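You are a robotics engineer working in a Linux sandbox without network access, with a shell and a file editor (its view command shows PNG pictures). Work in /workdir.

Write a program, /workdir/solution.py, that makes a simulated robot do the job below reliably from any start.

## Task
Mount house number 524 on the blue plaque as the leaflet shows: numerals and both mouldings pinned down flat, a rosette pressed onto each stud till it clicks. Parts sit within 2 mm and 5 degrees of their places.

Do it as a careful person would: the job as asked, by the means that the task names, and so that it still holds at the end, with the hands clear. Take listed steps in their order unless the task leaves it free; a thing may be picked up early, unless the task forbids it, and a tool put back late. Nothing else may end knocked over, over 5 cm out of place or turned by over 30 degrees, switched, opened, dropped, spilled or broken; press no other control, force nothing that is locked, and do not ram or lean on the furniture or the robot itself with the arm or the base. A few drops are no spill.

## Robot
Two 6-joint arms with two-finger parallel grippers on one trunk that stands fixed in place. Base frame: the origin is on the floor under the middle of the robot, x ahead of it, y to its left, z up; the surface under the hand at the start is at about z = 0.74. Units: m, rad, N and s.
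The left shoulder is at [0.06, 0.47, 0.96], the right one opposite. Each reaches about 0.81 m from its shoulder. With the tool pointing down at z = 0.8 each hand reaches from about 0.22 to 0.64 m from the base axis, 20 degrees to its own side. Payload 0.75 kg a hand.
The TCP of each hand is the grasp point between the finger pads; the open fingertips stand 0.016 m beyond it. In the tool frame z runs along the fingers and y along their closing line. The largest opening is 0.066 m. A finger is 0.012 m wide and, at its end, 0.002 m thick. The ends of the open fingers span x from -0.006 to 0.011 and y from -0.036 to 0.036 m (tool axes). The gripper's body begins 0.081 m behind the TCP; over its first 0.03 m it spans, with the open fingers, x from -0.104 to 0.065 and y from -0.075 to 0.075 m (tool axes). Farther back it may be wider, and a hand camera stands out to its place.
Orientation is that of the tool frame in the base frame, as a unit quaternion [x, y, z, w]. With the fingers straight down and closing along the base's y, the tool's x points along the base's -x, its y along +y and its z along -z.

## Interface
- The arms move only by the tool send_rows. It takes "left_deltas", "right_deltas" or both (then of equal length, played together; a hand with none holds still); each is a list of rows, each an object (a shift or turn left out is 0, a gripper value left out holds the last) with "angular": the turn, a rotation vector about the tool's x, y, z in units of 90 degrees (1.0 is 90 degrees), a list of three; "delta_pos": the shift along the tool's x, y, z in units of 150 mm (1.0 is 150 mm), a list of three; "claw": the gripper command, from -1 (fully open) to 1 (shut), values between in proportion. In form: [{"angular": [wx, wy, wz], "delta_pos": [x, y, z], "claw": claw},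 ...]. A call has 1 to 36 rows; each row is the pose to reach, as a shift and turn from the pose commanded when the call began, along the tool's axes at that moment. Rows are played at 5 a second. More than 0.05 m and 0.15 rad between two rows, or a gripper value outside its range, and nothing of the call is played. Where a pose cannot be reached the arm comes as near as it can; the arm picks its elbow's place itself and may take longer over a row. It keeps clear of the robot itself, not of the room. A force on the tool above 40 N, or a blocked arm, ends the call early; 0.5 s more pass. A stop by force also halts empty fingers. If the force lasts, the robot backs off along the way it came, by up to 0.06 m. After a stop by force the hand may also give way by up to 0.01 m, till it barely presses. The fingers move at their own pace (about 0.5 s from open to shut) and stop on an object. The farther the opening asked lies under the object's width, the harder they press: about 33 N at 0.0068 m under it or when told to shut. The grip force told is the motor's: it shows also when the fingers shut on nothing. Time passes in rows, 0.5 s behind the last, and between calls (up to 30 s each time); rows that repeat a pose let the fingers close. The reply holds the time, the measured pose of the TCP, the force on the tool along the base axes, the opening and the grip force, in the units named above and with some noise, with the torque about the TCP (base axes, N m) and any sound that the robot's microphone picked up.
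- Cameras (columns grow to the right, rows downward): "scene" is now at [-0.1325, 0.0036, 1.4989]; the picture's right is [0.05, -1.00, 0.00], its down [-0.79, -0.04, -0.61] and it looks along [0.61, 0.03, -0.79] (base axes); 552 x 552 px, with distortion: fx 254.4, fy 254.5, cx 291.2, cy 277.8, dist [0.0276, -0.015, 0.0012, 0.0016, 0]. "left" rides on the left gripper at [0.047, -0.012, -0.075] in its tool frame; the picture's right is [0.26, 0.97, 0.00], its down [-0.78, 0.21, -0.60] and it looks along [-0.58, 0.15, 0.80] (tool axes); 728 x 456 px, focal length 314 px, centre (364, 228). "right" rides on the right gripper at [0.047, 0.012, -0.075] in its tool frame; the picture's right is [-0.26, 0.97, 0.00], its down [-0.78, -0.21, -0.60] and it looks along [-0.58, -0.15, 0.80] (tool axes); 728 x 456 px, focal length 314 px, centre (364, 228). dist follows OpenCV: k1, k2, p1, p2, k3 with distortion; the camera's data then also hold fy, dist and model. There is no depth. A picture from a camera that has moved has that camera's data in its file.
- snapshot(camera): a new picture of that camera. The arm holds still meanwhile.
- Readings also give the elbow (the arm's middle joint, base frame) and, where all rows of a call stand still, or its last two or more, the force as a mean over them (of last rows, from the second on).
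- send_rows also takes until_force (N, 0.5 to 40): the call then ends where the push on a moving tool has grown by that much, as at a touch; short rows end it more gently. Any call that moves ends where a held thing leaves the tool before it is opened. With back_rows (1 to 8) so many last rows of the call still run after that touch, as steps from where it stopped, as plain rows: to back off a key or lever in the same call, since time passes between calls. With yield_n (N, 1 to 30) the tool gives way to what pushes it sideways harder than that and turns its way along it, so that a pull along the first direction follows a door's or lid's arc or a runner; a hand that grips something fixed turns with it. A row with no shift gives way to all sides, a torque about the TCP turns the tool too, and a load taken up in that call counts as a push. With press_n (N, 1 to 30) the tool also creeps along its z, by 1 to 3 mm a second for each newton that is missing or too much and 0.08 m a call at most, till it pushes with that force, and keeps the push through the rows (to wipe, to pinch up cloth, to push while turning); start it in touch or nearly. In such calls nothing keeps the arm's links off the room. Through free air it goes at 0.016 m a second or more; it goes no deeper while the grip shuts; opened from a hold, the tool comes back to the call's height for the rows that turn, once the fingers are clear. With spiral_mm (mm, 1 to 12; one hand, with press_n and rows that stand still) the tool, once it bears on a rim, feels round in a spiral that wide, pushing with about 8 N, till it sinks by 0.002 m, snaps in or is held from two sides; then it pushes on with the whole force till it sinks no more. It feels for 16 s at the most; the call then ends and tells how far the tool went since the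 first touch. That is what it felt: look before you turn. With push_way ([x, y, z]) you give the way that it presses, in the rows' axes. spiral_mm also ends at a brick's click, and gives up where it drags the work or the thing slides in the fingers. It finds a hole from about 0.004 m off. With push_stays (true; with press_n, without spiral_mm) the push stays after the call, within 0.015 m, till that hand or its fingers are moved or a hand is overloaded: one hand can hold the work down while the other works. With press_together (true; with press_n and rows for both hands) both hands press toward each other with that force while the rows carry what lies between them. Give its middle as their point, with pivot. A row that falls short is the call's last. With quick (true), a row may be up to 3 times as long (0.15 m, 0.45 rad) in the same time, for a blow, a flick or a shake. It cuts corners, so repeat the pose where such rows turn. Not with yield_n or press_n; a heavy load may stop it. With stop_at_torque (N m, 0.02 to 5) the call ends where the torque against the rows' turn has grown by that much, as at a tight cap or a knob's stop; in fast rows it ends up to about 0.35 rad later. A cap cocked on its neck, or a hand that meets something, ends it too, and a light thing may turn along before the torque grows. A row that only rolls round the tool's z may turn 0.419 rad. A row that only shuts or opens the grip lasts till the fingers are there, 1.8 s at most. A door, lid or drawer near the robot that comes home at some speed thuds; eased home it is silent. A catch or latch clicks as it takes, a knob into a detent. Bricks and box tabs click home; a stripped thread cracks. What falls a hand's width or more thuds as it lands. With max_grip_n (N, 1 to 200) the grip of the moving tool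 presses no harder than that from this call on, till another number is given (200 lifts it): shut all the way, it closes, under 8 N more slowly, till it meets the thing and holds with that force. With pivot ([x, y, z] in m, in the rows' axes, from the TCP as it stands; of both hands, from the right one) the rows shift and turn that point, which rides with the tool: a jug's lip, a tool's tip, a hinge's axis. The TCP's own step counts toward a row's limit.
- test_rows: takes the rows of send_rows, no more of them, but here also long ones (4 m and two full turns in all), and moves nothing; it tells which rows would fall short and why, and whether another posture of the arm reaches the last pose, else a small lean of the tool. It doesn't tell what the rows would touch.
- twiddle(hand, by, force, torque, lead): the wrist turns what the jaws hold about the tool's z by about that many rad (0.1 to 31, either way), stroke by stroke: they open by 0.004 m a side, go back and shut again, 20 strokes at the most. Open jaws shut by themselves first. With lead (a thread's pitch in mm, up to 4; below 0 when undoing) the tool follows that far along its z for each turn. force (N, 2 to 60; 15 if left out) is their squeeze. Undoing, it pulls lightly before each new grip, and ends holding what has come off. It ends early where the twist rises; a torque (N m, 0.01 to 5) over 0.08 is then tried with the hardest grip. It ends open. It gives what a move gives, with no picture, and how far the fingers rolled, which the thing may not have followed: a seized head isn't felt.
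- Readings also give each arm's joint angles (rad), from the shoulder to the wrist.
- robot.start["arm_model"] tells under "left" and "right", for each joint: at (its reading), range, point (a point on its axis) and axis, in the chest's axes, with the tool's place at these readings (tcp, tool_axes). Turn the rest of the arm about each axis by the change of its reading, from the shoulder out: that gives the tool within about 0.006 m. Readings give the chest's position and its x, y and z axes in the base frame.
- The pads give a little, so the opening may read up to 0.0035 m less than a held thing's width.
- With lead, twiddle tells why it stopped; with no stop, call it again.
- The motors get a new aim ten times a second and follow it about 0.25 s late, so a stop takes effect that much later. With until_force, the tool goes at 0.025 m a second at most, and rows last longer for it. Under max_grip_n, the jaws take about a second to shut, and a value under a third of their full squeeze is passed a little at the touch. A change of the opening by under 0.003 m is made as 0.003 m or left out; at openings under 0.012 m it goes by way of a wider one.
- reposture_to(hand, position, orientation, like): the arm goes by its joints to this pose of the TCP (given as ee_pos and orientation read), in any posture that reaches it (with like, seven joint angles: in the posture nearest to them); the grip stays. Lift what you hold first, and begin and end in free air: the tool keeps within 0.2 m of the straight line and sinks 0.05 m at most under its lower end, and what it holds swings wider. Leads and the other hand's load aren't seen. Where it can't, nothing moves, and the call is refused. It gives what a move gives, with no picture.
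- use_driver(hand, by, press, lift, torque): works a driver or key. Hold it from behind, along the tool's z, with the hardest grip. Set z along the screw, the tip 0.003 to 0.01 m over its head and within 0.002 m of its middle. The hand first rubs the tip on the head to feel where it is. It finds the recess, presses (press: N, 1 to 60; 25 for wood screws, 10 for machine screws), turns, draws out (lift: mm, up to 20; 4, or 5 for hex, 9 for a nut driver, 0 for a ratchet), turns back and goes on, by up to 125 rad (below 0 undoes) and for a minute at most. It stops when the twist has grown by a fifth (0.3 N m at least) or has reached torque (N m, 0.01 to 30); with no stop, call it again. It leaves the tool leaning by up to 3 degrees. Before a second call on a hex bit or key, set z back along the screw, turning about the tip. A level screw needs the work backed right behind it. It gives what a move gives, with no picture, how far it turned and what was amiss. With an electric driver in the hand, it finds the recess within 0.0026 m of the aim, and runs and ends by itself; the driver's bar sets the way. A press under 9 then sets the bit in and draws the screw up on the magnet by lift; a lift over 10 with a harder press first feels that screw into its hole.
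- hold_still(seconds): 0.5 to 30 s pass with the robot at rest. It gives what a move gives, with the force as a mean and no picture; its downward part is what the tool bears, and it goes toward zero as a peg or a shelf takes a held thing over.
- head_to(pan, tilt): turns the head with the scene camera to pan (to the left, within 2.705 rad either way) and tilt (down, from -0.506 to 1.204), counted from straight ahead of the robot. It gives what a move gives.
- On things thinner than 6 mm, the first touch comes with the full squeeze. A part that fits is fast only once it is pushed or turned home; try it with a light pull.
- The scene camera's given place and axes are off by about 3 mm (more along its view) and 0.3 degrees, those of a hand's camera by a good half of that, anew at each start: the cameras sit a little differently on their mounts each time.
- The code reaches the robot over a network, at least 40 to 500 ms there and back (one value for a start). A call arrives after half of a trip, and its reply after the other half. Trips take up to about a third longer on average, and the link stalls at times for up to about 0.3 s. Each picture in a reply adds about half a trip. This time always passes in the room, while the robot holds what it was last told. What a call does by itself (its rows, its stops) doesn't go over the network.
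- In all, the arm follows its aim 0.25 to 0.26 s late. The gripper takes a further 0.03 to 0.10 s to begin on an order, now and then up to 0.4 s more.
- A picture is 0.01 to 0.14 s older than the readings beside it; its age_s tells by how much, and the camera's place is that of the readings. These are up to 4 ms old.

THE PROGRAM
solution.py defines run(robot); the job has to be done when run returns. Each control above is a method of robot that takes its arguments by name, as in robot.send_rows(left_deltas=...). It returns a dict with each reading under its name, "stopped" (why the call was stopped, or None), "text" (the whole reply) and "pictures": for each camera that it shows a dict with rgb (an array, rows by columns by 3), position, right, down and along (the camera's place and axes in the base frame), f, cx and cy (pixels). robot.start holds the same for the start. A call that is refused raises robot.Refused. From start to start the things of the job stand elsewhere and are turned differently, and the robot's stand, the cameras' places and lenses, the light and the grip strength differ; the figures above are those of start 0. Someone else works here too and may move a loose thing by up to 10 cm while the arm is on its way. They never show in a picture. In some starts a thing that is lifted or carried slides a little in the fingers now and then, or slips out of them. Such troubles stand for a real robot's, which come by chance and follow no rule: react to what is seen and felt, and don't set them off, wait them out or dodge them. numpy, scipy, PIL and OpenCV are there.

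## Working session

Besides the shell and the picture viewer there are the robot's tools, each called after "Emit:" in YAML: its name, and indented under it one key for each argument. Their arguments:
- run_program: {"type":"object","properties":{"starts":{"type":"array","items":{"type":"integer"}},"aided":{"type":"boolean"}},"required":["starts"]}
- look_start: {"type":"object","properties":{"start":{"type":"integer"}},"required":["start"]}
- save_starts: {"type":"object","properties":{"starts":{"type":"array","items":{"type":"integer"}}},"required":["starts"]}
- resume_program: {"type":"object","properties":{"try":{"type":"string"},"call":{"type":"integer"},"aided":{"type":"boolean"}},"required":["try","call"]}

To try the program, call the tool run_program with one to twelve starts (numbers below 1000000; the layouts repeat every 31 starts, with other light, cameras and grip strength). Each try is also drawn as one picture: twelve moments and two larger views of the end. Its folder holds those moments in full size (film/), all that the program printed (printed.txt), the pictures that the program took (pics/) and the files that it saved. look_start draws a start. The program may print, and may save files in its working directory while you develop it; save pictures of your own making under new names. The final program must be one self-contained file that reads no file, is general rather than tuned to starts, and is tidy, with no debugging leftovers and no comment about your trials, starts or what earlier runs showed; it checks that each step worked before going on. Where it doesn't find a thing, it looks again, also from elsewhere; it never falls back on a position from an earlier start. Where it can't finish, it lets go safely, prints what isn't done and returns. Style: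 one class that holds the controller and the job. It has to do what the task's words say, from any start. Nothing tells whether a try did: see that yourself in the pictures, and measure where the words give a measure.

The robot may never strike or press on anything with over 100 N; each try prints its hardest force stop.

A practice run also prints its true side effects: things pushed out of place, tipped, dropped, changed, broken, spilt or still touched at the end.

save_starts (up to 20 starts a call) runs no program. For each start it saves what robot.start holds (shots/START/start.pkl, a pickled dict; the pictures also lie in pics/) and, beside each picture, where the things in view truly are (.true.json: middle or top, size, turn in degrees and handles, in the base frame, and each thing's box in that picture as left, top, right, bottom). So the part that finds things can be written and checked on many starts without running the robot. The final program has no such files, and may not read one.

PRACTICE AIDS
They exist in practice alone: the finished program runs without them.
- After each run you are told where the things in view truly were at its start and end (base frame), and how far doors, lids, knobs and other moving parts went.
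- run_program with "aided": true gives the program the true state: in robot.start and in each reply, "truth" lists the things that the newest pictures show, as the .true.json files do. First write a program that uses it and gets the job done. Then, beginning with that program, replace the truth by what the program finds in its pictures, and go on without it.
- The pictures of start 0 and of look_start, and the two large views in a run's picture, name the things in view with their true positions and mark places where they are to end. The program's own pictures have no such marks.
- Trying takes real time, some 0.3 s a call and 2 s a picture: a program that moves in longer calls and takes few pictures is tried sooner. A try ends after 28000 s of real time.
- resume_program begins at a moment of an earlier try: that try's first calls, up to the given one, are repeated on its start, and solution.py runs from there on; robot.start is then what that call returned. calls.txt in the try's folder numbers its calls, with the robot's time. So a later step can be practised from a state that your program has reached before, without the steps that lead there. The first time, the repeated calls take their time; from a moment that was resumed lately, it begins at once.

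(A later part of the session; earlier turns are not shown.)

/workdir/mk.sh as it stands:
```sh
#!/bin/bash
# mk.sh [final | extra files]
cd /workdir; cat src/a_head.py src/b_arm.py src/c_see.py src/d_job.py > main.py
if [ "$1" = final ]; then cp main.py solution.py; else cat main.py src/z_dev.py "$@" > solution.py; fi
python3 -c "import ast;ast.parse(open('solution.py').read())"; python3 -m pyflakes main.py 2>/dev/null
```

```bash
cd /workdir; sed -n 381,721p src/d_job.py; cat src/z_dev.py expK.py
```

```text
        cost += self.crowding(part, holding, giver.load.width)
        numbers = np.flatnonzero(np.isfinite(cost))
        turns = np.array([pose(turn=turn) for turn in Rotation.random(3000, random_state=step.setbacks).as_matrix()])
        offers = np.vstack([pose((x, y, z)) @ turns for x in (0.34, 0.42) for y in (-0.06, 0, 0.06) for z in (0.89, 0.96)])
        body = carry(offers, part.body[[part.body[:, 0].argmin(), part.body[:, 0].argmax()]])
        giving = self.strain_aloft(giver, offers @ holding) + np.where(np.all(body[..., ::2] > (0.28, CRUISE + 0.03), (1, 2)), 0, np.inf)
        keep = np.argsort(giving)[:2500]
        tools = offers[keep, None] @ part.grips[numbers]
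        total = giving[keep, None] + cost[numbers] + self.strain_aloft(step.arm, tools)
        for best in np.argsort(total, axis=None)[:min(np.isfinite(total).sum(), 200)]:
            offer, number = offers[keep[best // len(numbers)]], numbers[best % len(numbers)]
            if all(self.posture(arm, offer @ tool @ pose((0, 0, -back))) is not None
                   for arm, tool in ((giver, holding), (step.arm, part.grips[number])) for back in (-0.02, STAND_OFF + 0.01)):
                return offer, number
        raise RuntimeError("the hands cannot meet round the part")

    def free_spot(self, arm, part):
        """A pose in which an arm can lay the part that it holds on the bare table."""
        grid = np.meshgrid(np.arange(0.3, 0.6, 0.03), np.arange(-0.6, 0.6, 0.03), part.rest - 4 * MM, np.arange(0, 360, 30) * DEG)
        spots = flat(*(axis.ravel() for axis in grid))
        room = self.clearance_map(carry(self.plaque(), RIM)[:, :2])(carry(spots, part.body)).min(1)
        return spots[np.argmin(self.strain(arm, spots @ inverse(arm.load.held)) + 100 * np.maximum(0.04 - room, 0))]

    def hand_over(self, giver, step):
        """Passes a part to the other hand, which takes it by its face and so can set it in."""
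        part, taker = step.part, step.arm
        offer, choice = self.plan_handover(giver, step)
        grip = part.grips[choice]
        for arm in (giver, taker):
            self.park(arm)
        giver.aloft = True
        self.glide(giver, offer @ inverse(giver.load.held))
        self.check_load(self.look(giver.hand))
        frame, spread, seen = self.true_tool(giver) @ giver.load.held, doubt(6, 1.5), False
        taker.aloft = True
        self.glide(taker, frame @ grip @ pose((0, 0, -STAND_OFF)))
        for back in (0.04, 0.022, 0):
            view = self.look(taker.hand)
            starts = [frame] + [pose(shift) @ frame for shift in np.r_[np.eye(3), -np.eye(3)] * 6 * MM if not seen]
            found = max((self.refine(view, part, start, spread) for start in starts), key=lambda found: found.support)
            if found.support > 0.5:
                frame, spread, seen = found.frame, found.spread, True
            if not (seen or back):
                raise RuntimeError("the offered part cannot be made out")
            self.glide(taker, frame @ grip @ pose((0, 0, -back)), 0.008, ease=True, opening=part.widths[choice] + part.margins[1])
        self.take_hold(taker, part, frame, choice)
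        taker.load.origin = self.free_spot(taker, part)
        opening, giver.load = giver.load.width + 10 * MM, None
        self.set_fingers(giver, opening)
        self.park(giver)
        self.check_load(self.look(taker.hand))

    # ------------------------------------------------------------------ setting a part in

    def holding_at(self, arm, seat, height, offset=(0, 0), yaw=0.0):
        """The tool's pose that has its load so high above a seat on the plaque."""
        return self.plaque() @ seat @ flat(*offset, height, yaw) @ inverse(arm.load.held)

    def pin_heights(self, seat, part, frame):
        """How far the pins of a part at a pose stand above where they are when it is seated."""
        return (carry(inverse(self.plaque() @ seat) @ frame, part.pins) - part.pins)[:, 2]

    def load_height(self, arm, seat):
        return self.pin_heights(seat, arm.load.part, self.true_tool(arm) @ arm.load.held)

    def watch(self, arm, seat=None):
        """Measures the load in the fingers and the plaque under it; tells whether the plaque was seen."""
        view = self.look(arm.hand)
        self.check_load(view)
        seen = self.sight_plaque(view)
        if seen and seat is not None and arm.load.part is MOULDING and self.load_height(arm, seat).mean() > 6.5 * MM:
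            self.measure_standing(view)
        return seen

    def lower(self, arm, seat, offset, *aims):
        """Lowers the load to one height over its seat after the other, till it stands on something; returns its height."""
        for aim in aims:
            self.creep(arm, self.holding_at(arm, seat, aim, offset), learn=False)
            height = self.load_height(arm, seat).mean()
            if height > aim + 3 * MM:
                break
        return height

    def wiggle(self, arm, seat, offset, height):
        """Turns and shifts a part that stands on its pins to and fro under a light push, so that they find their holes."""
        pins = arm.load.part.pins
        line = (pins[1] - pins[0])[:2]
        phases = np.linspace(0, 1, 25)[1:]
        self.move(arm, *[self.holding_at(arm, seat, height, offset + 2 * MM * np.sin(2 * np.pi * phase) * unit(line),
                                         5 * MM / np.linalg.norm(line) * np.sin(6 * np.pi * phase)) for phase in phases], force=5)

    def measure_standing(self, view):
        """Only one end of a held moulding shows. Standing on both pins it is level, which tells how far it has slid."""
        load = view.arm.load
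        frame = self.true_tool(view.arm, view.q) @ load.held
        level = raised(frame @ pose(turn=(0, frame[2, 0], 0)), FACE - load.part.pins[0, 2] - frame[2, 3])
        found = self.refine(view, load.part, level, doubt((8, 0.5, 0.2), (0.3, 0.05, 0.4)))
        if found.support > 0.6 and found.sides[:2].max() >= 2:
            load.taken = load.held = view.arm.mount @ found.seen

    def slip_on(self, arm, seat, offset):
        """Lowers a rosette over its stud; tells whether it went on or stayed standing on the stud's head."""
        for aim in (4 * MM, 1.5 * MM):
            self.creep(arm, self.holding_at(arm, seat, aim, offset), learn=False)
            place = (inverse(self.plaque() @ seat) @ self.true_tool(arm) @ arm.load.held)[:3, 3]
            if place[2] < 3.5 * MM:
                break
            if place[2] > 5 * MM and np.linalg.norm(place[:2] - offset) > 1.9 * MM:
                return False
        self.follow(arm, [self.joints(arm)], force=5)
        return self.load_height(arm, seat).max() < 4.3 * MM

    def pin_in(self, arm, seat, offset):
        """Lowers a part's pins into their holes, feeling round if it stands on them; tells whether they went in."""
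        height = self.lower(arm, seat, offset, 8.5 * MM, 4 * MM, -2 * MM)
        if height > 2.5 * MM:
            self.wiggle(arm, seat, offset, height)
            self.lower(arm, seat, offset, 4 * MM, -2 * MM)
        self.loosen_plaque(1.5 * MM, 0.4 * DEG)
        self.watch(arm, seat)
        return self.load_height(arm, seat).max() < 4.5 * MM

    def engage(self, arm, seat):
        """Brings the load from above its seat into it, with a new aim for each attempt."""
        part = arm.load.part
        for offset in FEELERS:
            self.move(arm, self.holding_at(arm, seat, part.entry + 0.016), stride=0.004, ease=True, learn=True)
            self.creep(arm, self.holding_at(arm, seat, part.entry + 5 * MM, offset))
            self.watch(arm)
            self.snapped = False
            if (self.slip_on if part.snaps else self.pin_in)(arm, seat, offset):
                return
            self.move(arm, raised(self.true_tool(arm), 0.02), stride=0.004, ease=True)
            self.loosen_plaque(1.5 * MM, 0.4 * DEG)
            self.watch(arm)
        raise RuntimeError("the part did not find its place")

    def place(self, arm, step):
        """Carries the load to its place, sets it in and lets go."""
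        for attempt in range(3):
            strain = self.placing_strain(step, self.plaque()[None], inverse(arm.load.held)[None])[0, 0]
            seat = step.seat @ flat(0, 0, 0, step.part.turns[strain.argmin()])
            if self.posture(arm, self.holding_at(arm, seat, 0)) is None:
                self.put_down(arm, step)
                raise RuntimeError("its place is out of reach")
            self.travel(arm, self.holding_at(arm, seat, 0.048))
            before = self.plaque()
            if self.watch(arm) or attempt == 2:
                break
            self.find_plaque(arm)
            if np.linalg.norm((self.plaque() - before)[:2, 3]) < 4 * MM:
                self.travel(arm, self.holding_at(arm, seat, 0.048))
                break
        self.engage(arm, seat)
        step.last_seen = carry(self.plaque(), step.seat[:3, 3])
        self.let_go(arm)

    def let_go(self, arm):
        self.relax(arm)
        opening, arm.load = arm.load.width + arm.load.part.margins[1], None
        self.set_fingers(arm, opening)
        self.loosen_plaque(2 * MM, 0.5 * DEG)
        self.rise(arm)

    def put_down(self, arm, step):
        """Sets the load back where it was taken."""
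        goal = arm.load.origin @ inverse(arm.load.held)
        self.travel(arm, raised(goal, 0.028))
        self.creep(arm, raised(goal, 0.014))
        self.creep(arm, raised(goal, 0.002), learn=False)
        self.note_fall(step, arm.load.origin[:3, 3])
        self.let_go(arm)

    def press(self, arm, step):
        """Presses a rosette that sits on its stud with the shut fingertips till it snaps."""
        def at(height):
            return self.poking(arm, carry(self.plaque(), step.seat[:3, 3]) + (0, 0, height))

        self.travel(arm, at(0.045))
        self.sight_plaque(self.look(arm.hand))
        self.move(arm, at(0.014), stride=0.004, ease=True, learn=True, opening=0)
        self.creep(arm, at(2 * MM), learn=False)
        for force in (11, 14, 17):
            if not self.snapped:
                self.follow(arm, [self.joints(arm)], force=force)
        self.relax(arm)
        self.loosen_plaque(2 * MM, 0.5 * DEG)
        self.rise(arm)

    def judge(self, view, step):
        """A step's part at its place in a view (None if it does not show there), and whether it is seated."""
        part, seat = step.part, self.plaque() @ step.seat
        found = self.refine(view, part, seat, doubt((0.7, 0.7, 3), part.rocking))
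        if found.support < 0.65 or found.count < 30:
            return None, False
        spots = part.pins * (1, 1, 0)
        misses = carry(inverse(seat) @ found.frame, spots) - spots
        return found, np.all(np.abs(misses) < np.array([2.0, 2.0, 2.0 if part.snaps else 3.0]) * MM)

    def inspect(self, arm, step):
        """Judges a step's place from close by, looking again from elsewhere unless the part is plainly seated."""
        found = None
        for height in (0.07, 0.1, 0.085):
            points = carry(self.plaque() @ step.seat, step.part.body[::2])
            around = carry(self.plaque(), np.vstack([RINGS, RIM]))
            worth = np.r_[np.full(len(points), 3 / len(points)), np.full(len(around), 1 / len(around))]
            yaws = heading(self.true_tool(arm) @ FINGERS_DOWN) + np.array([-30, 0, 30]) * DEG * (1 + 2 * (height > 0.07))
            self.travel(arm, self.vantage(arm, np.vstack([points, around]), worth, height, yaws))
            view = self.look(arm.hand)
            if not self.sight_plaque(self.without(view, (inverse(view.camera) @ self.plaque() @ step.seat, step.part.body))):
                self.find_plaque(arm)
                continue
            view.camera = self.true_tool(arm, view.q) @ arm.mount
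            found, seated = self.judge(view, step)
            if seated or (found and height > 0.07):
                return found, seated
        return found, False

    # ------------------------------------------------------------------ the job

    def fetch(self, step):
        """Finds a step's part, draws the plaque within reach if need be, and takes the part; returns the arm that has it."""
        found, step.found = step.found, None
        for _ in range(4):
            found = found or self.locate(step)
            step.last_seen = found.frame[:3, 3]
            for _ in range(5):
                taker, picking = self.choose_arms(step, self.levelled(found.frame))
                stroke = self.plan_stroke(step, self.levelled(found.frame), picking)
                if stroke is None:
                    break
                riding = inverse(self.plaque()) @ found.frame if self.is_on_plaque(found.frame) else None
                self.drag(*stroke)
                found.frame = found.frame if riding is None else self.plaque() @ riding
            for arm in (step.arm, taker):
                self.calibrate(arm)
            found = self.pick(taker, step, found)
            if taker.load:
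                return taker
        raise RuntimeError("the part does not lie still")

    def note_fall(self, step, place):
        """From now on, this part and its like are looked for near a place and in any attitude."""
        for like in self.steps:
            if like.part is step.part:
                like.fallen, like.last_seen = True, place

    def recover(self, step):
        """After a failed check: frees and lifts the hands, and lays down a part that has failed to go in again and again."""
        busy = [arm for arm in self.arms.values() if arm.load or not arm.parked]
        for arm in busy:
            if arm.load and self.gap(arm) < arm.load.width / 2:
                arm.load = None
                self.note_fall(step, self.true_tool(arm)[:3, 3])
            self.relax(arm)
            if not arm.load and self.gap(arm) < FULL_OPEN - 0.005:
                self.set_fingers(arm, self.gap(arm) + 0.012)
        self.loosen_plaque(3 * MM, 1 * DEG)
        for arm in sorted(busy, key=lambda arm: arm.load is not None):
            self.rise(arm)
            if arm.load:
                arm.load.setbacks += 1
                if arm.load.setbacks >= 2:
                    self.put_down(arm, step)

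    def mount(self, step):
        """Does one step of the leaflet and checks it, beginning anew when something fails."""
        troubled = False
        for step.setbacks in range(12):
            try:
                if troubled:
                    troubled = False
                    self.recover(step)
                holder = next((arm for arm in self.arms.values() if arm.load), None) or self.fetch(step)
                arm = step.arm = holder if holder.load.from_above else self.partner(holder)
                if arm is not holder:
                    self.hand_over(holder, step)
                self.place(arm, step)
                if step.part.snaps and not self.snapped:
                    self.press(arm, step)
                clicked = self.snapped
                step.found, seated = self.inspect(arm, step)
                if seated or (step.part.snaps and clicked and step.found):
                    step.done = True
                    print(f"{step.name}: mounted")
                    return
                print(f"{step.name}: not seated; trying again")
                step.fallen |= step.found is None
            except self.troubles as trouble:
                print(f"{step.name}: {trouble}; trying again")
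                troubled = True
        raise RuntimeError(f"the {step.name} could not be mounted")

    def next_step(self):
        """The leaflet's next step, or None. Of like parts, whose order is free, it is the one farthest from the arm."""
        waiting = [step for step in self.steps if not step.done]
        return max((step for step in waiting if step.part is waiting[0].part), default=None,
                   key=lambda step: self.distance(step.arm, self.plaque() @ step.seat))

    def review(self):
        """Looks the finished plaque over, and marks as not done what has come loose since it was mounted."""
        arm = self.steps[-1].arm
        view = self.view_plaque(arm, self.plaque(), 0.12)
        seen = self.sight_plaque(view)
        for step in [step for step in self.steps if not (seen and self.judge(view, step)[1])]:
            step.found, seated = self.inspect(arm, step)
            step.done = seated or bool(step.part.snaps and step.found)

    def finish(self, step):
        """Lays down what is still held and takes both hands away."""
        for arm in self.arms.values():
            try:
                self.recover(step)
                if arm.load:
                    self.put_down(arm, step)
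                self.park(arm)
            except self.troubles as trouble:
                print(f"The {arm.hand} hand could not be cleared: {trouble}")

    def work(self):
        step = self.steps[0]
        try:
            for arm in self.arms.values():
                self.calibrate_mount(arm)
            self.calibrate(self.arms["left"], self.survey())
            for _ in range(3):
                while self.next_step():
                    step = self.next_step()
                    self.mount(step)
                self.review()
                if not self.next_step():
                    break
        except self.troubles as trouble:
            print(f"Stopped: {trouble}")
        self.finish(step)
        missing = [step.name for step in self.steps if not step.done]
        print("Not done: " + ", ".join(missing) if missing else "House number 524 is mounted.")


def run(robot):
    Mounter(robot).work()

# ---- development harness
import pickle, traceback, sys, time
np.set_printoptions(suppress=True, linewidth=220, legacy='1.25')
class Proxy:
    def __init__(s, robot):
        s.r = robot; s.start = robot.start; s.Refused = robot.Refused; s.log = [('start', {}, s.strip(robot.start), None)]; s.m = None; s.truth = robot.start.get('truth')
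    def strip(s, r):
        r = dict(r)
        if r.get('pictures'): r['pictures'] = {c: {k: v for k, v in p.items() if k != 'rgb'} for c, p in r['pictures'].items()}
        return r
    def __getattr__(s, name):
        def call(**kw):
            m = s.m
            st = m and dict(state=m.state.copy(), spread=m.spread.copy(), done=[x.done for x in m.steps], trays=dict(m.trays), step=getattr(m, 'cur', None),
                            arms={h: dict(command=a.command.copy(), play=a.play.copy(), bias=a.bias.copy(), load=a.load and {k: v for k, v in vars(a.load).items() if k != 'part'}) for h, a in m.arms.items()})
            r = getattr(s.r, name)(**kw)
            if r.get('truth'): s.truth = r['truth']
            s.log.append((name, kw, s.strip(r), st))
            ex = [l for l in r.get('text', '').split('\n') if l.startswith(('heard', 'stopped'))]
            if ex: note('!!', ex)
            return r
        return call
LOG = []; P = None
def note(*a): LOG.append(f'{len(P.log) - 1:4d} ' + ' '.join(str(x) for x in a))
def mm(T): return np.r_[twist(T)[:3] / MM, twist(T)[3:] / DEG].round(1)
def brief(f): return f and f'sup {f.support:.2f} n {f.count} sides {f.sides} {mm(f.frame)}'
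class Dev(Mounter):
    def mount(m, step):
        m.cur = [x is step for x in m.steps].index(True); note('=====', step.name, 't', m.now['t']); return super().mount(step)
    def survey(m):
        f = super().survey(); note('survey', mm(f)[[0, 1, 5]], {h: mm(t)[[0, 1, 5]] for h, t in m.trays.items()}); return f
    def measure_plaque(m, v):
        f = super().measure_plaque(v); note('  plaque', v.arm.hand[0], f and f'rings {f.rings} sup {f.support:.2f} n {f.count} d {mm(inverse(f.guess) @ f.seen)} at {mm(f.frame)[[0, 1, 5]]}'); return f
    def spot(m, *a):
        f = super().spot(*a); note('  spot', brief(f)); return f
    def refine(m, view, part, frame, spread, *a):
        f = super().refine(view, part, frame, spread, *a)
        if sys._getframe(1).f_code.co_name in ('pick', 'judge', 'hand_over'): note('  refine', sys._getframe(1).f_code.co_name, brief(f), 'd', mm(inverse(frame) @ f.frame))
        if sys._getframe(2).f_code.co_name == 'hand_over': note('  offered', f'{f.support:.2f}', f.count, 'd', mm(inverse(m.true_tool(m.partner(view.arm)) @ m.partner(view.arm).load.held) @ f.frame))
        m.lastfit = f; m.fits = getattr(m, "fits", [])[-40:] + [f]; return f
    def recognise(m, *a, **k):
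        m.fits = []; f = super().recognise(*a, **k)
        if sys._getframe(1).f_code.co_name != 'spot': note('  recognise', brief(f), 'tilt', round(np.arccos(f.frame[2, 2]) / DEG), [(round(np.arccos(x.frame[2, 2]) / DEG), round(x.support, 2), round(x.rank, 2)) for x in m.fits if hasattr(x, 'rank')])
        return f
    def drag(m, arm, stud, shift):
        note('drag', arm.hand, stud[:2], shift[:2].round(3), 'expect', mm(m.dragged(m.plaque()[None], stud[None], shift[None])[0])[[0, 1, 5]]); super().drag(arm, stud, shift)
    def choose_grip(m, arm, step, lying):
        i = super().choose_grip(arm, step, lying); g = step.part.grips[i]; note('grip', arm.hand, i, 'placer', step.arm.hand, 'lean', round(np.arccos(-g[2, 2]) / DEG), 'tilt', round(np.arccos(lying[2, 2]) / DEG), 'strain', m.strain(arm, lying @ g).round(2), m.placing_strain(step, m.plaque()[None], g[None]).min().round(2)); return i
    def take_hold(m, arm, part, frame, i):
        m.g = part.grips[i]; note('  hold', arm.hand, 'err', mm(pose(-TIP) @ inverse(frame @ m.g) @ m.true_tool(arm) @ pose(TIP)))
        try: super().take_hold(arm, part, frame, i)
        finally: note('  gap', m.gap(arm), 'F', m.now[arm.hand + '_contact_force'])
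    def plan_handover(m, giver, step):
        o, i = super().plan_handover(giver, step); note('handover', giver.hand, 'offer', mm(o), 'grip', i, 'q', m.posture(giver, o @ inverse(giver.load.held)).round(2), m.posture(step.arm, o @ step.part.grips[i]).round(2)); return o, i
    def glide(m, arm, goal, *a, **k):
        super().glide(arm, goal, *a, **k); note('    glide', arm.hand[0], 'err', mm(pose(-TIP) @ inverse(goal) @ m.true_tool(arm) @ pose(TIP)), 'F', m.now[arm.hand + '_contact_force'])
    def check_load(m, v):
        m.fits = []; super().check_load(v); l = v.arm.load; f = next((f for f in m.fits if np.allclose(v.arm.mount @ f.seen, l.held)), None); note('  load', f and f'sup {f.support:.2f} {f.sides}', mm(pose(-TIP) @ l.held @ m.g @ pose(TIP)), 'gap', m.gap(v.arm))
    def creep(m, arm, goal, learn=True):
        super().creep(arm, goal, learn); T = m.true_tool(arm)
        if arm.load and getattr(m, 'seat', None) is not None: note('    creep aim', mm(inverse(m.plaque() @ m.seat) @ goal @ arm.load.held)[:3], 'at', mm(inverse(m.plaque() @ m.seat) @ T @ arm.load.held), 'F', m.push(arm))
        else: note('    creep err', ((carry(T, TIP) - carry(goal, TIP)) / MM).round(1), 'F', m.push(arm))
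    def engage(m, arm, seat):
        m.seat = seat
        try: super().engage(arm, seat)
        finally: m.seat = None
    def wiggle(m, arm, seat, *a):
        super().wiggle(arm, seat, *a); note('    wiggle at', mm(inverse(m.plaque() @ seat) @ m.true_tool(arm) @ arm.load.held), 'F', m.push(arm))
    def press(m, *a):
        note('press'); super().press(*a)
    def follow(m, arm, path, **k):
        super().follow(arm, path, **k)
        if k.get('force', 0) and len(path) == 1: note('    bear', k['force'], 'F', m.now[arm.hand + '_contact_force'], 'at', mm(inverse(m.plaque() @ m.steps[m.cur].seat) @ m.true_tool(arm) @ (arm.load.held if arm.load else pose(TIP)))[:3])
    def measure_standing(m, v):
        super().measure_standing(v); note('  standing', f'sup {m.lastfit.support:.2f} {m.lastfit.sides}', mm(pose(-TIP) @ v.arm.load.held @ m.g @ pose(TIP)))
    def review(m): note('===== review t', m.now['t']); super().review()
    def sink_to(m, arm, goal):
        e = lambda: ((carry(m.true_tool(arm), TIP) - carry(goal, TIP)) / MM).round(1); a = e(); super().sink_to(arm, goal); note('    sink', a, e())
    def get_in_step(m, arm): note('in step', arm.hand, arm.in_step); super().get_in_step(arm)
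    def put_down(m, *a): note('put down'); super().put_down(*a)
    def recover(m, step): note('recover'); super().recover(step)
def run(robot):
    global P, print
    P = Proxy(robot); m = globals().get('Ex', Dev)(P); P.m = m; real = print
    def print(*a): note('>>', *a, traceback.format_exc() if sys.exc_info()[0] not in (None, RuntimeError) else ''); ('mounted' in a[0] and 'House' not in a[0]) or real(*a)
    try: m.work()
    except Exception: real(traceback.format_exc()); note(traceback.format_exc())
    open('notes.txt', 'w').write('\n'.join(LOG) + '\n'); pickle.dump(P.log, open('log.pkl', 'wb'))

TILT = (0, 0.7)
class Ex(Dev):
    """drops every part once on its way to the plaque"""
    def place(m, arm, step):
        if not hasattr(m, 'rng'): m.rng = np.random.default_rng(int(P.start['left_ee_pos'][0] * 1e4)); m.dropped = []
        if step.name in m.dropped: return super().place(arm, step)
        m.dropped.append(step.name); rng = m.rng
        here = m.true_tool(arm); to = (m.plaque() @ step.seat)[:3, 3] - here[:3, 3]; to[2] = 0
        share = rng.uniform(0.15, 0.7)
        while m.posture(arm, pose(to * (share + .2)) @ here) is None: share -= .05
        m.park(m.partner(arm)); m.move(arm, pose(to * share) @ here)
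        if rng.random() < TILT[step.name[0] == 'n' or step.name[-1] == 'e']:
            at = m.true_tool(arm)[:3, 3] * (1, 1, 0) + (0, 0, 0.86)
            tools = np.array([pose(at, r) for r in Rotation.random(3000, random_state=1).as_matrix()])
            tools = tools[(tools[:, 2, 2] > -0.45) & (tools[:, 2, 2] < 0)]; st = m.strain_aloft(arm, tools)
            if np.isfinite(st.min()):
                m.move(arm, raised(m.true_tool(arm), 0.05)); arm.aloft = True; m.glide(arm, tools[st.argmin()]); m.set_fingers(arm, min(m.gap(arm) + 0.008, 0.066)); m.set_fingers(arm, 0)
                raise RuntimeError('TEST DROP tilted')
        m.move(arm, pose(to * (share + .2)) @ here, opening=min(m.gap(arm) + 0.008, 0.066))
        m.set_fingers(arm, 0)
        raise RuntimeError('TEST DROP')
    def spot(m, view, step, *a):
        f = super().spot(view, step, *a)
        if step.fallen:
            key = {'n': 'numeral ' + {'5': 'five', '2': 'two', '4': 'four'}.get(step.name[-1], '')}.get(step.name[0], 'gold ' + step.name.split()[-1])
            c = f.frame[:3, 3] if f else step.last_seen if step.last_seen is not None else np.zeros(3)
            t = min((t for t in P.truth or [] if t['name'].startswith(key)), key=lambda t: np.linalg.norm(np.array(t['centre']) - c), default=None)
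            note('  TRUTH', t and (t['name'], t['centre'], t['yaw'], t.get('tilt')), 'mine tilt', f and round(np.arccos(f.frame[2, 2]) / DEG))
        return f
```

```bash
cd /workdir; ./mk.sh; cat tmp/k.sh; cat tmp/ed.py; cat tmp/rp.py; cat tmp/t8.py
```

```text
#!/bin/bash
grep "=====\|>>\|TRUTH\|grip \|handover\|hand_over\|gap [0-9.]* F\|!!\|put down\|drag" /workdir/runs/$1/notes.txt | cut -c1-${2:-130} | grep -v ": mounted"
def sub(f,a,b,n=1):
    f='/workdir/src/'+{'a':'a_head','b':'b_arm','c':'c_see','d':'d_job','z':'z_dev'}[f]+'.py'
    s=open(f).read(); assert s.count(a)>=1,(f,a); assert n==0 or s.count(a)==n,(f,a,s.count(a)); open(f,'w').write(s.replace(a,b))
def func(f,name,new):
    """replace a method (or add new text in its place)"""
    import re
    f='/workdir/src/'+{'a':'a_head','b':'b_arm','c':'c_see','d':'d_job','z':'z_dev'}[f]+'.py'
    s=open(f).read(); m=re.search(r'(    @staticmethod\n)?    def '+name+r'\(.*?(?=\n    (def |@|# ---)|\n\ndef |\Z)',s,re.S); assert m,name
    open(f,'w').write(s[:m.start()]+(new.strip('\n')+'\n' if new.strip() else '')+s[m.end()+(0 if new.strip() else 1):])
"""offline access to a run: log, pictures, views"""
import sys, glob, pickle, json, time, os
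sys.path.insert(0,'/workdir')
from main import *
np.set_printoptions(suppress=True,linewidth=200,legacy='1.25')
def mm(T): return np.r_[twist(T)[:3] / MM, twist(T)[3:] / DEG].round(2)
class Run:
    def __init__(s,n,start="*"):
        s.dir=glob.glob(f'/workdir/runs/{n:03d}_start{start}')[0]; s.log=pickle.load(open(s.dir+'/log.pkl','rb'))
        s.files={}
        fs=sorted(glob.glob(s.dir+'/pics/*.png'),key=lambda f:int(os.path.basename(f).split('_')[0])); per={c:[f for f in fs if f.endswith(c+'.png')] for c in('left','right','scene')}
        for i,e in enumerate(s.log):
            for c in (e[2].get('pictures') or {}):
                s.files[i,c]=per[c].pop(0)
    def reply(s,i):
        r=dict(s.log[i][2])
        if r.get('pictures'): r['pictures']={c:dict(p,rgb=cv2.imread(s.files[i,c])[:,:,::-1].copy()) for c,p in r['pictures'].items()}
        return r
    def mounter(s,cls=Mounter):
        m=cls(SimpleNamespace(start=s.reply(0),Refused=KeyError))
        for a in m.arms.values(): m.calibrate_mount(a)
        return m
    def restore(s,m,i):
        st=s.log[i][3]; m.state=st['state'].copy(); m.spread=st['spread'].copy(); m.trays=dict(st['trays'])
        for x,d in zip(m.steps,st['done']): x.done=d
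        for h,a in m.arms.items():
            a.command=st['arms'][h]['command']; l=st['arms'][h]['load']
            a.load=l and SimpleNamespace(part=m.steps[st['step']].part,**l)
    def view(s,m,i,restore=True):
        j=i
        while 'left_ee_pos' not in s.log[j][2]: j-=1
        if restore: s.restore(m,i)
        m.now=s.log[j][2]; (c,p),=s.reply(i)['pictures'].items()
        return m.make_view(c,p)
    def snaps(s): return [i for i,e in enumerate(s.log) if e[0]=='snapshot']
def canvas(view,k=1): return cv2.resize(view.rgb.astype('u1'),None,fx=k,fy=k,interpolation=cv2.INTER_CUBIC)
def draw(m,view,seen,sh,im=None,col=(255,0,0),k=1):
    if im is None: im=canvas(view,k)
    P,u,n=m.silhouette(view,seen,sh)
    for a,b in zip(u,n):
        if np.abs(a).max()<2000:
            a=(a+.5)*k-.5; cv2.line(im,tuple((a*16).astype(int)),tuple(((a+b*3)*16).astype(int)),col,1,shift=4)
    return im
def dots(im,u,col=(0,255,0),k=1,r=2):
    for a in u:
        if np.abs(a).max()<2000: cv2.circle(im,tuple((((a+.5)*k-.5)*16).astype(int)),r*16,col,1,shift=4)
    return im
def crop(view,u,h=40,k=5):
    """enlarged crop and a function that maps pixels into it"""
    u=np.round(u).astype(int); M=np.array([[k,0,-(u[0]-h)*k+(k-1)/2],[0,k,-(u[1]-h)*k+(k-1)/2]],float)
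    return cv2.warpAffine(view.rgb.astype('u1'),M,(2*h*k,2*h*k),flags=cv2.INTER_CUBIC),lambda p:p@M[:,:2].T+M[:,2]
def save(ims,cols=2,f='/workdir/tmp/m.png',rot=False):
    ims=[np.ascontiguousarray(np.clip(i,0,255).astype('u1')[::-1,::-1] if rot else np.clip(i,0,255).astype('u1')) for i in ims]
    H=max(i.shape[0] for i in ims); W=max(i.shape[1] for i in ims)
    ims=[cv2.copyMakeBorder(i,0,H-i.shape[0],0,W-i.shape[1],0) for i in ims]
    while len(ims)%cols: ims.append(np.zeros_like(ims[0]))
    cv2.imwrite(f,np.vstack([np.hstack(ims[i:i+cols]) for i in range(0,len(ims),cols)])[:,:,::-1])
def scatter(x,y,c=None,title='',xl=None,yl=None,W=380,H=260,xt=None):
    im=np.full((H,W,3),255,'u1'); xl=xl or (x.min()-1e-9,x.max()+1e-9); yl=yl or (y.min()-1e-9,y.max()+1e-9)
    X=lambda v:int(30+(v-xl[0])/(xl[1]-xl[0])*(W-40)); Y=lambda v:int(H-18-(v-yl[0])/(yl[1]-yl[0])*(H-36))
    def ticks(l):
        s=10**np.floor(np.log10((l[1]-l[0])/4)); s*=[1,2,5,10][np.searchsorted([1.5,3.5,7.5],(l[1]-l[0])/5/s)]; return [(t,f'{t:g}') for t in np.round(np.arange(np.ceil(l[0]/s),l[1]/s+.01)*s,6)]
    for t,s in xt or ticks(xl): cv2.line(im,(X(t),18),(X(t),H-18),(215,)*3); cv2.putText(im,s,(X(t)-8,H-5),0,.35,(0,0,0))
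    for t,s in ticks(yl): cv2.line(im,(30,Y(t)),(W-10,Y(t)),(215,)*3); cv2.putText(im,s,(0,Y(t)+4),0,.35,(0,0,0))
    c=np.zeros(len(x)) if c is None else (c-np.min(c))/max(np.ptp(c),1e-9)
    for a,b,k in zip(x,y,c): cv2.circle(im,(X(a),Y(b)),2,(int(255*k),60,int(255*(1-k))),-1)
    cv2.putText(im,title,(40,12),0,.45,(0,0,0)); return im
from rp import *
ims=[]
for a in sys.argv[1:]:
    n,s,i=map(int,a.split(',')); r=Run(n,s); m=r.mounter(); i=min(j for j in r.snaps() if j>=i); v=r.view(m,i); im=canvas(v)
    if v.arm:
        draw(m,v,inverse(v.camera)@m.plaque(),PLAQUE,im)
        if v.arm.load: draw(m,v,inverse(v.arm.mount)@v.arm.load.held,v.arm.load.part.shape,im,(0,255,0))
        o=m.partner(v.arm)
        if o.load: draw(m,v,inverse(v.camera)@m.true_tool(o)@o.load.held,o.load.part.shape,im,(255,0,255))
    ims.append(im)
save(ims,2,rot=True)
```

Emit:
run_program:
  starts: [40,41,42,43,44,45,46,47]

```text
start 40: the program ran to its end; ended at 616 s after 348 calls; force stops 0; side effects: none; picture: runs/034_start40/film.png
truly, at the start (base frame, m): blue house plaque middle [0.464, 0.081, 0.752], turned -128.0 degrees; numeral five middle [0.598, 0.337, 0.755], turned -88.0 degrees; numeral two middle [0.487, 0.369, 0.755], turned -88.0 degrees; numeral four middle [0.593, 0.493, 0.755], turned -88.0 degrees; gold moulding middle [0.565, -0.223, 0.755], turned -4.0 degrees; gold moulding middle [0.562, -0.278, 0.755], turned -4.0 degrees; gold rosette middle [0.47, -0.347, 0.75], turned 86.0 degrees; gold rosette middle [0.528, -0.351, 0.75], turned 86.0 degrees; gold rosette middle [0.586, -0.354, 0.75], turned 86.0 degrees; gold rosette middle [0.644, -0.358, 0.75], turned 86.0 degrees; trim tray middle [0.561, -0.293, 0.747],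 turned -94.0 degrees; orange t-shirt middle [0.497, -0.54, 0.775], its own corners (two of the hem, then the upper outer ends) [[0.416, -0.535, 0.742], [0.492, -0.517, 0.741], [0.513, -0.638, 0.741], [0.436, -0.467, 0.743]], the middle of its top edge [0.589, -0.593, 0.742], 17% lying open
truly, at the end (base frame, m): blue house plaque middle [0.338, -0.08, 0.752], turned -108.0 degrees; numeral five middle [0.349, -0.01, 0.76], turned -108.0 degrees; numeral two middle [0.327, -0.076, 0.76], turned -108.0 degrees; numeral four middle [0.306, -0.143, 0.76], turned -108.0 degrees; gold moulding middle [0.279, -0.061, 0.76], turned 72.0 degrees; gold moulding middle [0.375, -0.093, 0.76], turned 72.0 degrees; gold rosette middle [0.24, -0.196, 0.765], turned -163.0 degrees; gold rosette middle [0.327, -0.224, 0.765], turned -134.0 degrees; gold rosette middle [0.327, 0.071, 0.765], turned 130.0 degrees; gold rosette middle [0.414, 0.042, 0.765], turned 128.0 degrees; orange t-shirt middle [0.497, -0.54, 0.775], its own corners (two of the hem, then the upper outer ends) [[0.416, -0.535, 0.742], [0.492, -0.517, 0.741], [0.513, -0.638, 0.741], [0.436, -0.467, 0.743]], the middle of its top edge [0.589, -0.593, 0.742], 17% lying open; numeral three middle [0.484, 0.453, 0.755], turned -88.0 degrees; numeral tray middle [0.54, 0.413, 0.747], turned -88.0 degrees; numeral seven middle [0.595, 0.415, 0.755], turned -88.0 degrees; trim tray middle [0.56, -0.291, 0.747], turned -94.0 degrees
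House number 524 is mounted.

start 41: the program ran to its end; ended at 705 s after 354 calls; force stops 0; side effects: none; picture: runs/034_start41/film.png
truly, at the start (base frame, m): blue house plaque middle [0.458, 0.094, 0.752], turned 143.0 degrees; numeral five middle [0.602, 0.338, 0.755], turned -90.0 degrees; numeral two middle [0.492, 0.374, 0.755], turned -90.0 degrees; numeral four middle [0.602, 0.494, 0.755], turned -90.0 degrees; gold moulding middle [0.55, -0.232, 0.755], turned 5.0 degrees; gold moulding middle [0.555, -0.287, 0.755], turned 5.0 degrees; gold rosette middle [0.475, -0.369, 0.75], turned 95.0 degrees; gold rosette middle [0.532, -0.364, 0.75], turned 95.0 degrees; gold rosette middle [0.59, -0.359, 0.75], turned 95.0 degrees; gold rosette middle [0.648, -0.354, 0.75], turned 95.0 degrees; numeral tray middle [0.547, 0.416, 0.747], turned -90.0 degrees; numeral three middle [0.492, 0.458, 0.755], turned -90.0 degrees; numeral seven middle [0.602, 0.417, 0.755], turned -90.0 degrees; trim tray middle [0.556, -0.302, 0.747], turned -85.0 degrees; house number leaflet middle [0.822, 0.161, 0.873], turned -90.0 degrees
truly, at the end (base frame, m): blue house plaque middle [0.388, -0.128, 0.752], turned 178.0 degrees; numeral five middle [0.459, -0.118, 0.76], turned 178.0 degrees; numeral two middle [0.389, -0.116, 0.76], turned 178.0 degrees; numeral four middle [0.319, -0.114, 0.76], turned 178.0 degrees; gold moulding middle [0.39, -0.065, 0.76], turned -2.0 degrees; gold moulding middle [0.387, -0.167, 0.76], turned -2.0 degrees; gold rosette middle [0.247, -0.158, 0.765], turned 12.0 degrees; gold rosette middle [0.25, -0.066, 0.765], turned 162.0 degrees; gold rosette middle [0.527, -0.166, 0.765], turned 124.0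 degrees; gold rosette middle [0.53, -0.074, 0.765], turned 124.0 degrees; orange t-shirt middle [0.497, -0.54, 0.775], its own corners (two of the hem, then the upper outer ends) [[0.417, -0.535, 0.742], [0.492, -0.517, 0.741], [0.514, -0.638, 0.741], [0.436, -0.467, 0.743]], the middle of its top edge [0.589, -0.592, 0.742], 17% lying open; numeral three middle [0.492, 0.458, 0.755], turned -90.0 degrees; numeral tray middle [0.547, 0.416, 0.747], turned -90.0 degrees; numeral seven middle [0.602, 0.417, 0.755], turned -90.0 degrees; trim tray middle [0.556, -0.304, 0.747], turned -85.0 degrees
House number 524 is mounted.

start 42: the program ran to its end; ended at 749 s after 354 calls; force stops 0; side effects: none; picture: runs/034_start42/film.png
truly, at the start (base frame, m): blue house plaque middle [0.444, 0.066, 0.752], turned 11.0 degrees; numeral five middle [0.587, 0.373, 0.755], turned -98.0 degrees; numeral two middle [0.483, 0.424, 0.755], turned -98.0 degrees; numeral four middle [0.609, 0.527, 0.755], turned -98.0 degrees; gold moulding middle [0.561, -0.218, 0.755], turned 9.0 degrees; gold moulding middle [0.569, -0.272, 0.755], turned 9.0 degrees; gold rosette middle [0.494, -0.359, 0.75], turned 99.0 degrees; gold rosette middle [0.551, -0.351, 0.75], turned 99.0 degrees; gold rosette middle [0.609, -0.342, 0.75], turned 99.0 degrees; gold rosette middle [0.666, -0.333, 0.75], turned 99.0 degrees; trim tray middle [0.571, -0.287, 0.747], turned -81.0 degrees; orange t-shirt middle [0.497, -0.54, 0.775], its own corners (two of the hem, then the upper outer ends) [[0.416, -0.535, 0.742], [0.492, -0.517, 0.741], [0.513, -0.638, 0.741], [0.436, -0.467, 0.743]], the middle of its top edge [0.589, -0.593, 0.742], 17% lying open
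truly, at the end (base frame, m): blue house plaque middle [0.391, -0.086, 0.752], turned 37.0 degrees; numeral five middle [0.343, -0.138, 0.76], turned 37.0 degrees; numeral two middle [0.399, -0.095, 0.76], turned 37.0 degrees; numeral four middle [0.454, -0.053, 0.76], turned 37.0 degrees; gold moulding middle [0.43, -0.135, 0.76], turned 37.0 degrees; gold moulding middle [0.367, -0.055, 0.76], turned 37.0 degrees; gold rosette middle [0.315, -0.217, 0.765], turned -126.0 degrees; gold rosette middle [0.259, -0.144, 0.765], turned 144.0 degrees; gold rosette middle [0.537, -0.047, 0.765], turned 115.0 degrees; gold rosette middle [0.482, 0.026, 0.765], turned 145.0 degrees; orange t-shirt middle [0.497, -0.54, 0.775], its own corners (two of the hem, then the upper outer ends) [[0.416, -0.535, 0.742], [0.492, -0.517, 0.741], [0.513, -0.638, 0.741], [0.436, -0.467, 0.743]], the middle of its top edge [0.589, -0.593, 0.742], 17% lying open; numeral three middle [0.495, 0.507, 0.755], turned -98.0 degrees; numeral tray middle [0.544, 0.458, 0.747], turned -98.0 degrees; numeral seven middle [0.598, 0.45, 0.755], turned -98.0 degrees; trim tray middle [0.571, -0.286, 0.747], turned -81.0 degrees
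House number 524 is mounted.

start 43: the program ran to its end; ended at 604 s after 349 calls; force stops 0; side effects: none; picture: runs/034_start43/film.png
truly, at the start (base frame, m): blue house plaque middle [0.517, -0.022, 0.752], turned -88.0 degrees; numeral five middle [0.535, 0.256, 0.755], turned -114.0 degrees; numeral two middle [0.449, 0.333, 0.755], turned -114.0 degrees; numeral four middle [0.598, 0.398, 0.755], turned -114.0 degrees; gold moulding middle [0.591, -0.325, 0.755], turned -12.0 degrees; gold moulding middle [0.58, -0.379, 0.755], turned -12.0 degrees; gold rosette middle [0.48, -0.434, 0.75], turned 78.0 degrees; gold rosette middle [0.537, -0.446, 0.75], turned 78.0 degrees; gold rosette middle [0.593, -0.458, 0.75], turned 78.0 degrees; gold rosette middle [0.65, -0.47, 0.75], turned 78.0 degrees; trim tray middle [0.577, -0.393, 0.747], turned -102.0 degrees; orange t-shirt middle [0.497, -0.64, 0.775], its own corners (two of the hem, then the upper outer ends) [[0.416, -0.635, 0.742], [0.492, -0.617, 0.741], [0.513, -0.738, 0.741], [0.436, -0.567, 0.743]], the middle of its top edge [0.589, -0.693, 0.742], 17% lying open
truly, at the end (base frame, m): blue house plaque middle [0.33, -0.06, 0.752], turned -89.0 degrees; numeral five middle [0.317, 0.01, 0.76], turned -89.0 degrees; numeral two middle [0.318, -0.06, 0.76], turned -89.0 degrees; numeral four middle [0.32, -0.13, 0.76], turned -89.0 degrees; gold moulding middle [0.37, -0.059, 0.76], turned 91.0 degrees; gold moulding middle [0.268, -0.061, 0.76], turned 91.0 degrees; gold rosette middle [0.275, -0.201, 0.765], turned 87.0 degrees; gold rosette middle [0.367, -0.2, 0.765], turned 57.0 degrees; gold rosette middle [0.27, 0.079, 0.765], turned 87.0 degrees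; gold rosette middle [0.362, 0.08, 0.765], turned 140.0 degrees; orange t-shirt middle [0.497, -0.64, 0.775], its own corners (two of the hem, then the upper outer ends) [[0.416, -0.635, 0.742], [0.492, -0.617, 0.741], [0.513, -0.738, 0.741], [0.436, -0.567, 0.743]], the middle of its top edge [0.589, -0.693, 0.742], 17% lying open; numeral three middle [0.483, 0.41, 0.755], turned -114.0 degrees; numeral tray middle [0.516, 0.349, 0.747], turned -114.0 degrees; trim tray middle [0.577, -0.393, 0.747], turned -102.0 degrees; numeral seven middle [0.566, 0.327, 0.755], turned -114.0 degrees
numeral 5: stopped in row 9 (left hand): the held thing left the tool; the commanded pose is now the measured one; trying again
House number 524 is mounted.

start 44: the program ran to its end; ended at 686 s after 335 calls; force stops 0; side effects: none; picture: runs/034_start44/film.png
truly, at the start (base frame, m): blue house plaque middle [0.457, -0.021, 0.752], turned -161.0 degrees; numeral five middle [0.585, 0.243, 0.755], turned -78.0 degrees; numeral two middle [0.469, 0.255, 0.755], turned -78.0 degrees; numeral four middle [0.552, 0.396, 0.755], turned -78.0 degrees; gold moulding middle [0.54, -0.332, 0.755], turned 10.0 degrees; gold moulding middle [0.549, -0.386, 0.755], turned 10.0 degrees; gold rosette middle [0.476, -0.474, 0.75], turned 100.0 degrees; gold rosette middle [0.533, -0.465, 0.75], turned 100.0 degrees; gold rosette middle [0.59, -0.455, 0.75], turned 100.0 degrees; gold rosette middle [0.647, -0.445, 0.75], turned 100.0 degrees; trim tray middle [0.551, -0.401, 0.747], turned -80.0 degrees; numeral three middle [0.452, 0.337, 0.755], turned -78.0 degrees; numeral tray middle [0.515, 0.308, 0.747], turned -78.0 degrees; numeral seven middle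 [0.568, 0.319, 0.755], turned -78.0 degrees; orange t-shirt middle [0.497, -0.64, 0.775], its own corners (two of the hem, then the upper outer ends) [[0.416, -0.635, 0.742], [0.492, -0.617, 0.741], [0.513, -0.738, 0.741], [0.436, -0.567, 0.743]], the middle of its top edge [0.589, -0.693, 0.742], 17% lying open
truly, at the end (base frame, m): blue house plaque middle [0.408, -0.121, 0.752], turned -138.0 degrees; numeral five middle [0.452, -0.066, 0.76], turned -138.0 degrees; numeral two middle [0.4, -0.113, 0.76], turned -138.0 degrees; numeral four middle [0.348, -0.159, 0.76], turned -138.0 degrees; gold moulding middle [0.366, -0.075, 0.76], turned 42.0 degrees; gold moulding middle [0.434, -0.15, 0.76], turned 42.0 degrees; gold rosette middle [0.265, -0.171, 0.765], turned -158.0 degrees; gold rosette middle [0.326, -0.24, 0.765], turned -99.0 degrees; orange t-shirt middle [0.497, -0.64, 0.775], its own corners (two of the hem, then the upper outer ends) [[0.416, -0.635, 0.742], [0.492, -0.617, 0.741], [0.513, -0.738, 0.741], [0.436, -0.567, 0.743]], the middle of its top edge [0.589, -0.693, 0.742], 17% lying open; numeral three middle [0.452, 0.337, 0.755], turned -78.0 degrees; trim tray middle [0.551, -0.401, 0.747], turned -81.0 degrees; numeral tray middle [0.515, 0.308, 0.747], turned -78.0 degrees; numeral seven middle [0.568, 0.319, 0.755], turned -78.0 degrees
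House number 524 is mounted.

start 45: the program ran to its end; ended at 595 s after 348 calls; force stops 0; side effects: none; picture: runs/034_start45/film.png
truly, at the start (base frame, m): blue house plaque middle [0.505, -0.063, 0.752], turned -56.0 degrees; numeral five middle [0.539, 0.215, 0.755], turned -113.0 degrees; numeral two middle [0.452, 0.291, 0.755], turned -113.0 degrees; numeral four middle [0.6, 0.358, 0.755], turned -113.0 degrees; gold moulding middle [0.575, -0.372, 0.755], turned 0.0 degrees; gold moulding middle [0.575, -0.427, 0.755], turned 0.0 degrees; gold rosette middle [0.488, -0.501, 0.75], turned 90.0 degrees; gold rosette middle [0.546, -0.502, 0.75], turned 90.0 degrees; gold rosette middle [0.604, -0.502, 0.75], turned 90.0 degrees; gold rosette middle [0.662, -0.502, 0.75], turned 90.0 degrees; trim tray middle [0.575, -0.442, 0.747], turned -90.0 degrees; numeral tray middle [0.519, 0.308, 0.747], turned -113.0 degrees; numeral seven middle [0.57, 0.287, 0.755], turned -113.0 degrees; numeral three middle [0.485, 0.368, 0.755], turned -113.0 degrees; orange t-shirt middle [0.497, -0.69, 0.775], its own corners (two of the hem, then the upper outer ends) [[0.416, -0.685, 0.742], [0.492, -0.667, 0.741], [0.513, -0.788, 0.741], [0.436, -0.617, 0.743]], the middle of its top edge [0.589, -0.743, 0.742], 17% lying open
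truly, at the end (base frame, m): blue house plaque middle [0.427, -0.082, 0.752], turned -67.0 degrees; numeral five middle [0.389, -0.022, 0.76], turned -67.0 degrees; numeral two middle [0.416, -0.087, 0.76], turned -67.0 degrees; numeral four middle [0.444, -0.151, 0.76], turned -67.0 degrees; gold moulding middle [0.464, -0.067, 0.76], turned 113.0 degrees; gold moulding middle [0.37, -0.107, 0.76], turned 113.0 degrees; gold rosette middle [0.429, -0.234, 0.765], turned 122.0 degrees; gold rosette middle [0.514, -0.198, 0.765], turned 125.0 degrees; gold rosette middle [0.32, 0.024, 0.765], turned 143.0 degrees; gold rosette middle [0.404, 0.06, 0.765], turned 143.0 degrees; orange t-shirt middle [0.497, -0.69, 0.775], its own corners (two of the hem, then the upper outer ends) [[0.416, -0.685, 0.742], [0.492, -0.667, 0.741], [0.513, -0.788, 0.741], [0.436, -0.617, 0.743]], the middle of its top edge [0.589, -0.743, 0.742], 17% lying open; numeral three middle [0.485, 0.368, 0.755], turned -113.0 degrees; trim tray middle [0.575, -0.442, 0.747], turned -90.0 degrees; numeral tray middle [0.519, 0.308, 0.747], turned -113.0 degrees; numeral seven middle [0.57, 0.287, 0.755], turned -113.0 degrees
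House number 524 is mounted.

start 46: the program ran to its end; ended at 570 s after 334 calls; force stops 0; side effects: none; picture: runs/034_start46/film.png
truly, at the start (base frame, m): blue house plaque middle [0.472, 0.119, 0.752], turned -161.0 degrees; numeral five middle [0.562, 0.361, 0.755], turned -97.0 degrees; numeral two middle [0.457, 0.409, 0.755], turned -97.0 degrees; numeral four middle [0.58, 0.515, 0.755], turned -97.0 degrees; gold moulding middle [0.579, -0.212, 0.755], turned 3.0 degrees; gold moulding middle [0.581, -0.267, 0.755], turned 3.0 degrees; gold rosette middle [0.498, -0.345, 0.75], turned 93.0 degrees; gold rosette middle [0.556, -0.343, 0.75], turned 93.0 degrees; gold rosette middle [0.614, -0.34, 0.75], turned 93.0 degrees; gold rosette middle [0.672, -0.338, 0.75], turned 93.0 degrees; trim tray middle [0.582, -0.281, 0.747], turned -87.0 degrees; orange t-shirt middle [0.497, -0.54, 0.775], its own corners (two of the hem, then the upper outer ends) [[0.416, -0.535, 0.742], [0.492, -0.517, 0.741], [0.513, -0.638, 0.741], [0.436, -0.467, 0.743]], the middle of its top edge [0.589, -0.593, 0.742], 17% lying open
truly, at the end (base frame, m): blue house plaque middle [0.345, -0.065, 0.752], turned -91.0 degrees; numeral five middle [0.335, 0.005, 0.76], turned -91.0 degrees; numeral two middle [0.334, -0.065, 0.76], turned -91.0 degrees; numeral four middle [0.333, -0.135, 0.76], turned -91.0 degrees; gold moulding middle [0.283, -0.064, 0.76], turned 89.0 degrees; gold moulding middle [0.384, -0.066, 0.76], turned 89.0 degrees; gold rosette middle [0.286, -0.204, 0.765], turned -20.0 degrees; gold rosette middle [0.378, -0.206, 0.765], turned 100.0 degrees; gold rosette middle [0.29, 0.076, 0.765], turned 127.0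 degrees; gold rosette middle [0.382, 0.074, 0.765], turned 159.0 degrees; orange t-shirt middle [0.497, -0.54, 0.775], its own corners (two of the hem, then the upper outer ends) [[0.416, -0.535, 0.742], [0.492, -0.517, 0.741], [0.513, -0.638, 0.741], [0.436, -0.467, 0.743]], the middle of its top edge [0.589, -0.593, 0.742], 17% lying open; numeral three middle [0.466, 0.492, 0.755], turned -97.0 degrees; numeral tray middle [0.516, 0.444, 0.747], turned -97.0 degrees; numeral seven middle [0.571, 0.438, 0.755], turned -97.0 degrees; trim tray middle [0.583, -0.282, 0.747], turned -87.0 degrees
House number 524 is mounted.

start 47: the program ran to its end; ended at 589 s after 328 calls; force stops 0; side effects: none; picture: runs/034_start47/film.png
truly, at the start (base frame, m): blue house plaque middle [0.476, 0.102, 0.752], turned 136.0 degrees; numeral five middle [0.569, 0.364, 0.755], turned -92.0 degrees; numeral two middle [0.46, 0.404, 0.755], turned -92.0 degrees; numeral four middle [0.574, 0.52, 0.755], turned -92.0 degrees; gold moulding middle [0.581, -0.212, 0.755], turned 1.0 degrees; gold moulding middle [0.582, -0.267, 0.755], turned 1.0 degrees; gold rosette middle [0.496, -0.343, 0.75], turned 91.0 degrees; gold rosette middle [0.554, -0.343, 0.75], turned 91.0 degrees; gold rosette middle [0.612, -0.342, 0.75], turned 91.0 degrees; gold rosette middle [0.67, -0.342, 0.75], turned 91.0 degrees; trim tray middle [0.582, -0.282, 0.747], turned -89.0 degrees; orange t-shirt middle [0.497, -0.54, 0.775], its own corners (two of the hem, then the upper outer ends) [[0.417, -0.535, 0.742], [0.492, -0.517, 0.741], [0.514, -0.638, 0.741], [0.436, -0.467, 0.743]], the middle of its top edge [0.589, -0.592, 0.742], 17% lying open
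truly, at the end (base frame, m): blue house plaque middle [0.415, -0.097, 0.752], turned 176.0 degrees; numeral five middle [0.485, -0.09, 0.76], turned 176.0 degrees; numeral two middle [0.416, -0.085, 0.76], turned 176.0 degrees; numeral four middle [0.346, -0.08, 0.76], turned 176.0 degrees; gold moulding middle [0.419, -0.034, 0.76], turned -4.0 degrees; gold moulding middle [0.412, -0.136, 0.76], turned -4.0 degrees; gold rosette middle [0.273, -0.121, 0.765], turned 125.0 degrees; gold rosette middle [0.279, -0.029, 0.765], turned 125.0 degrees; numeral three middle [0.463, 0.488, 0.755], turned -92.0 degrees; orange t-shirt middle [0.497, -0.54, 0.775], its own corners (two of the hem, then the upper outer ends) [[0.417, -0.535, 0.742], [0.492, -0.517, 0.741], [0.514, -0.638, 0.741], [0.436, -0.467, 0.743]], the middle of its top edge [0.589, -0.592, 0.742], 17% lying open; numeral tray middle [0.516, 0.444, 0.747], turned -92.0 degrees; numeral seven middle [0.571, 0.442, 0.755], turned -92.0 degrees; trim tray middle [0.582, -0.282, 0.747], turned -89.0 degrees
House number 524 is mounted.
```

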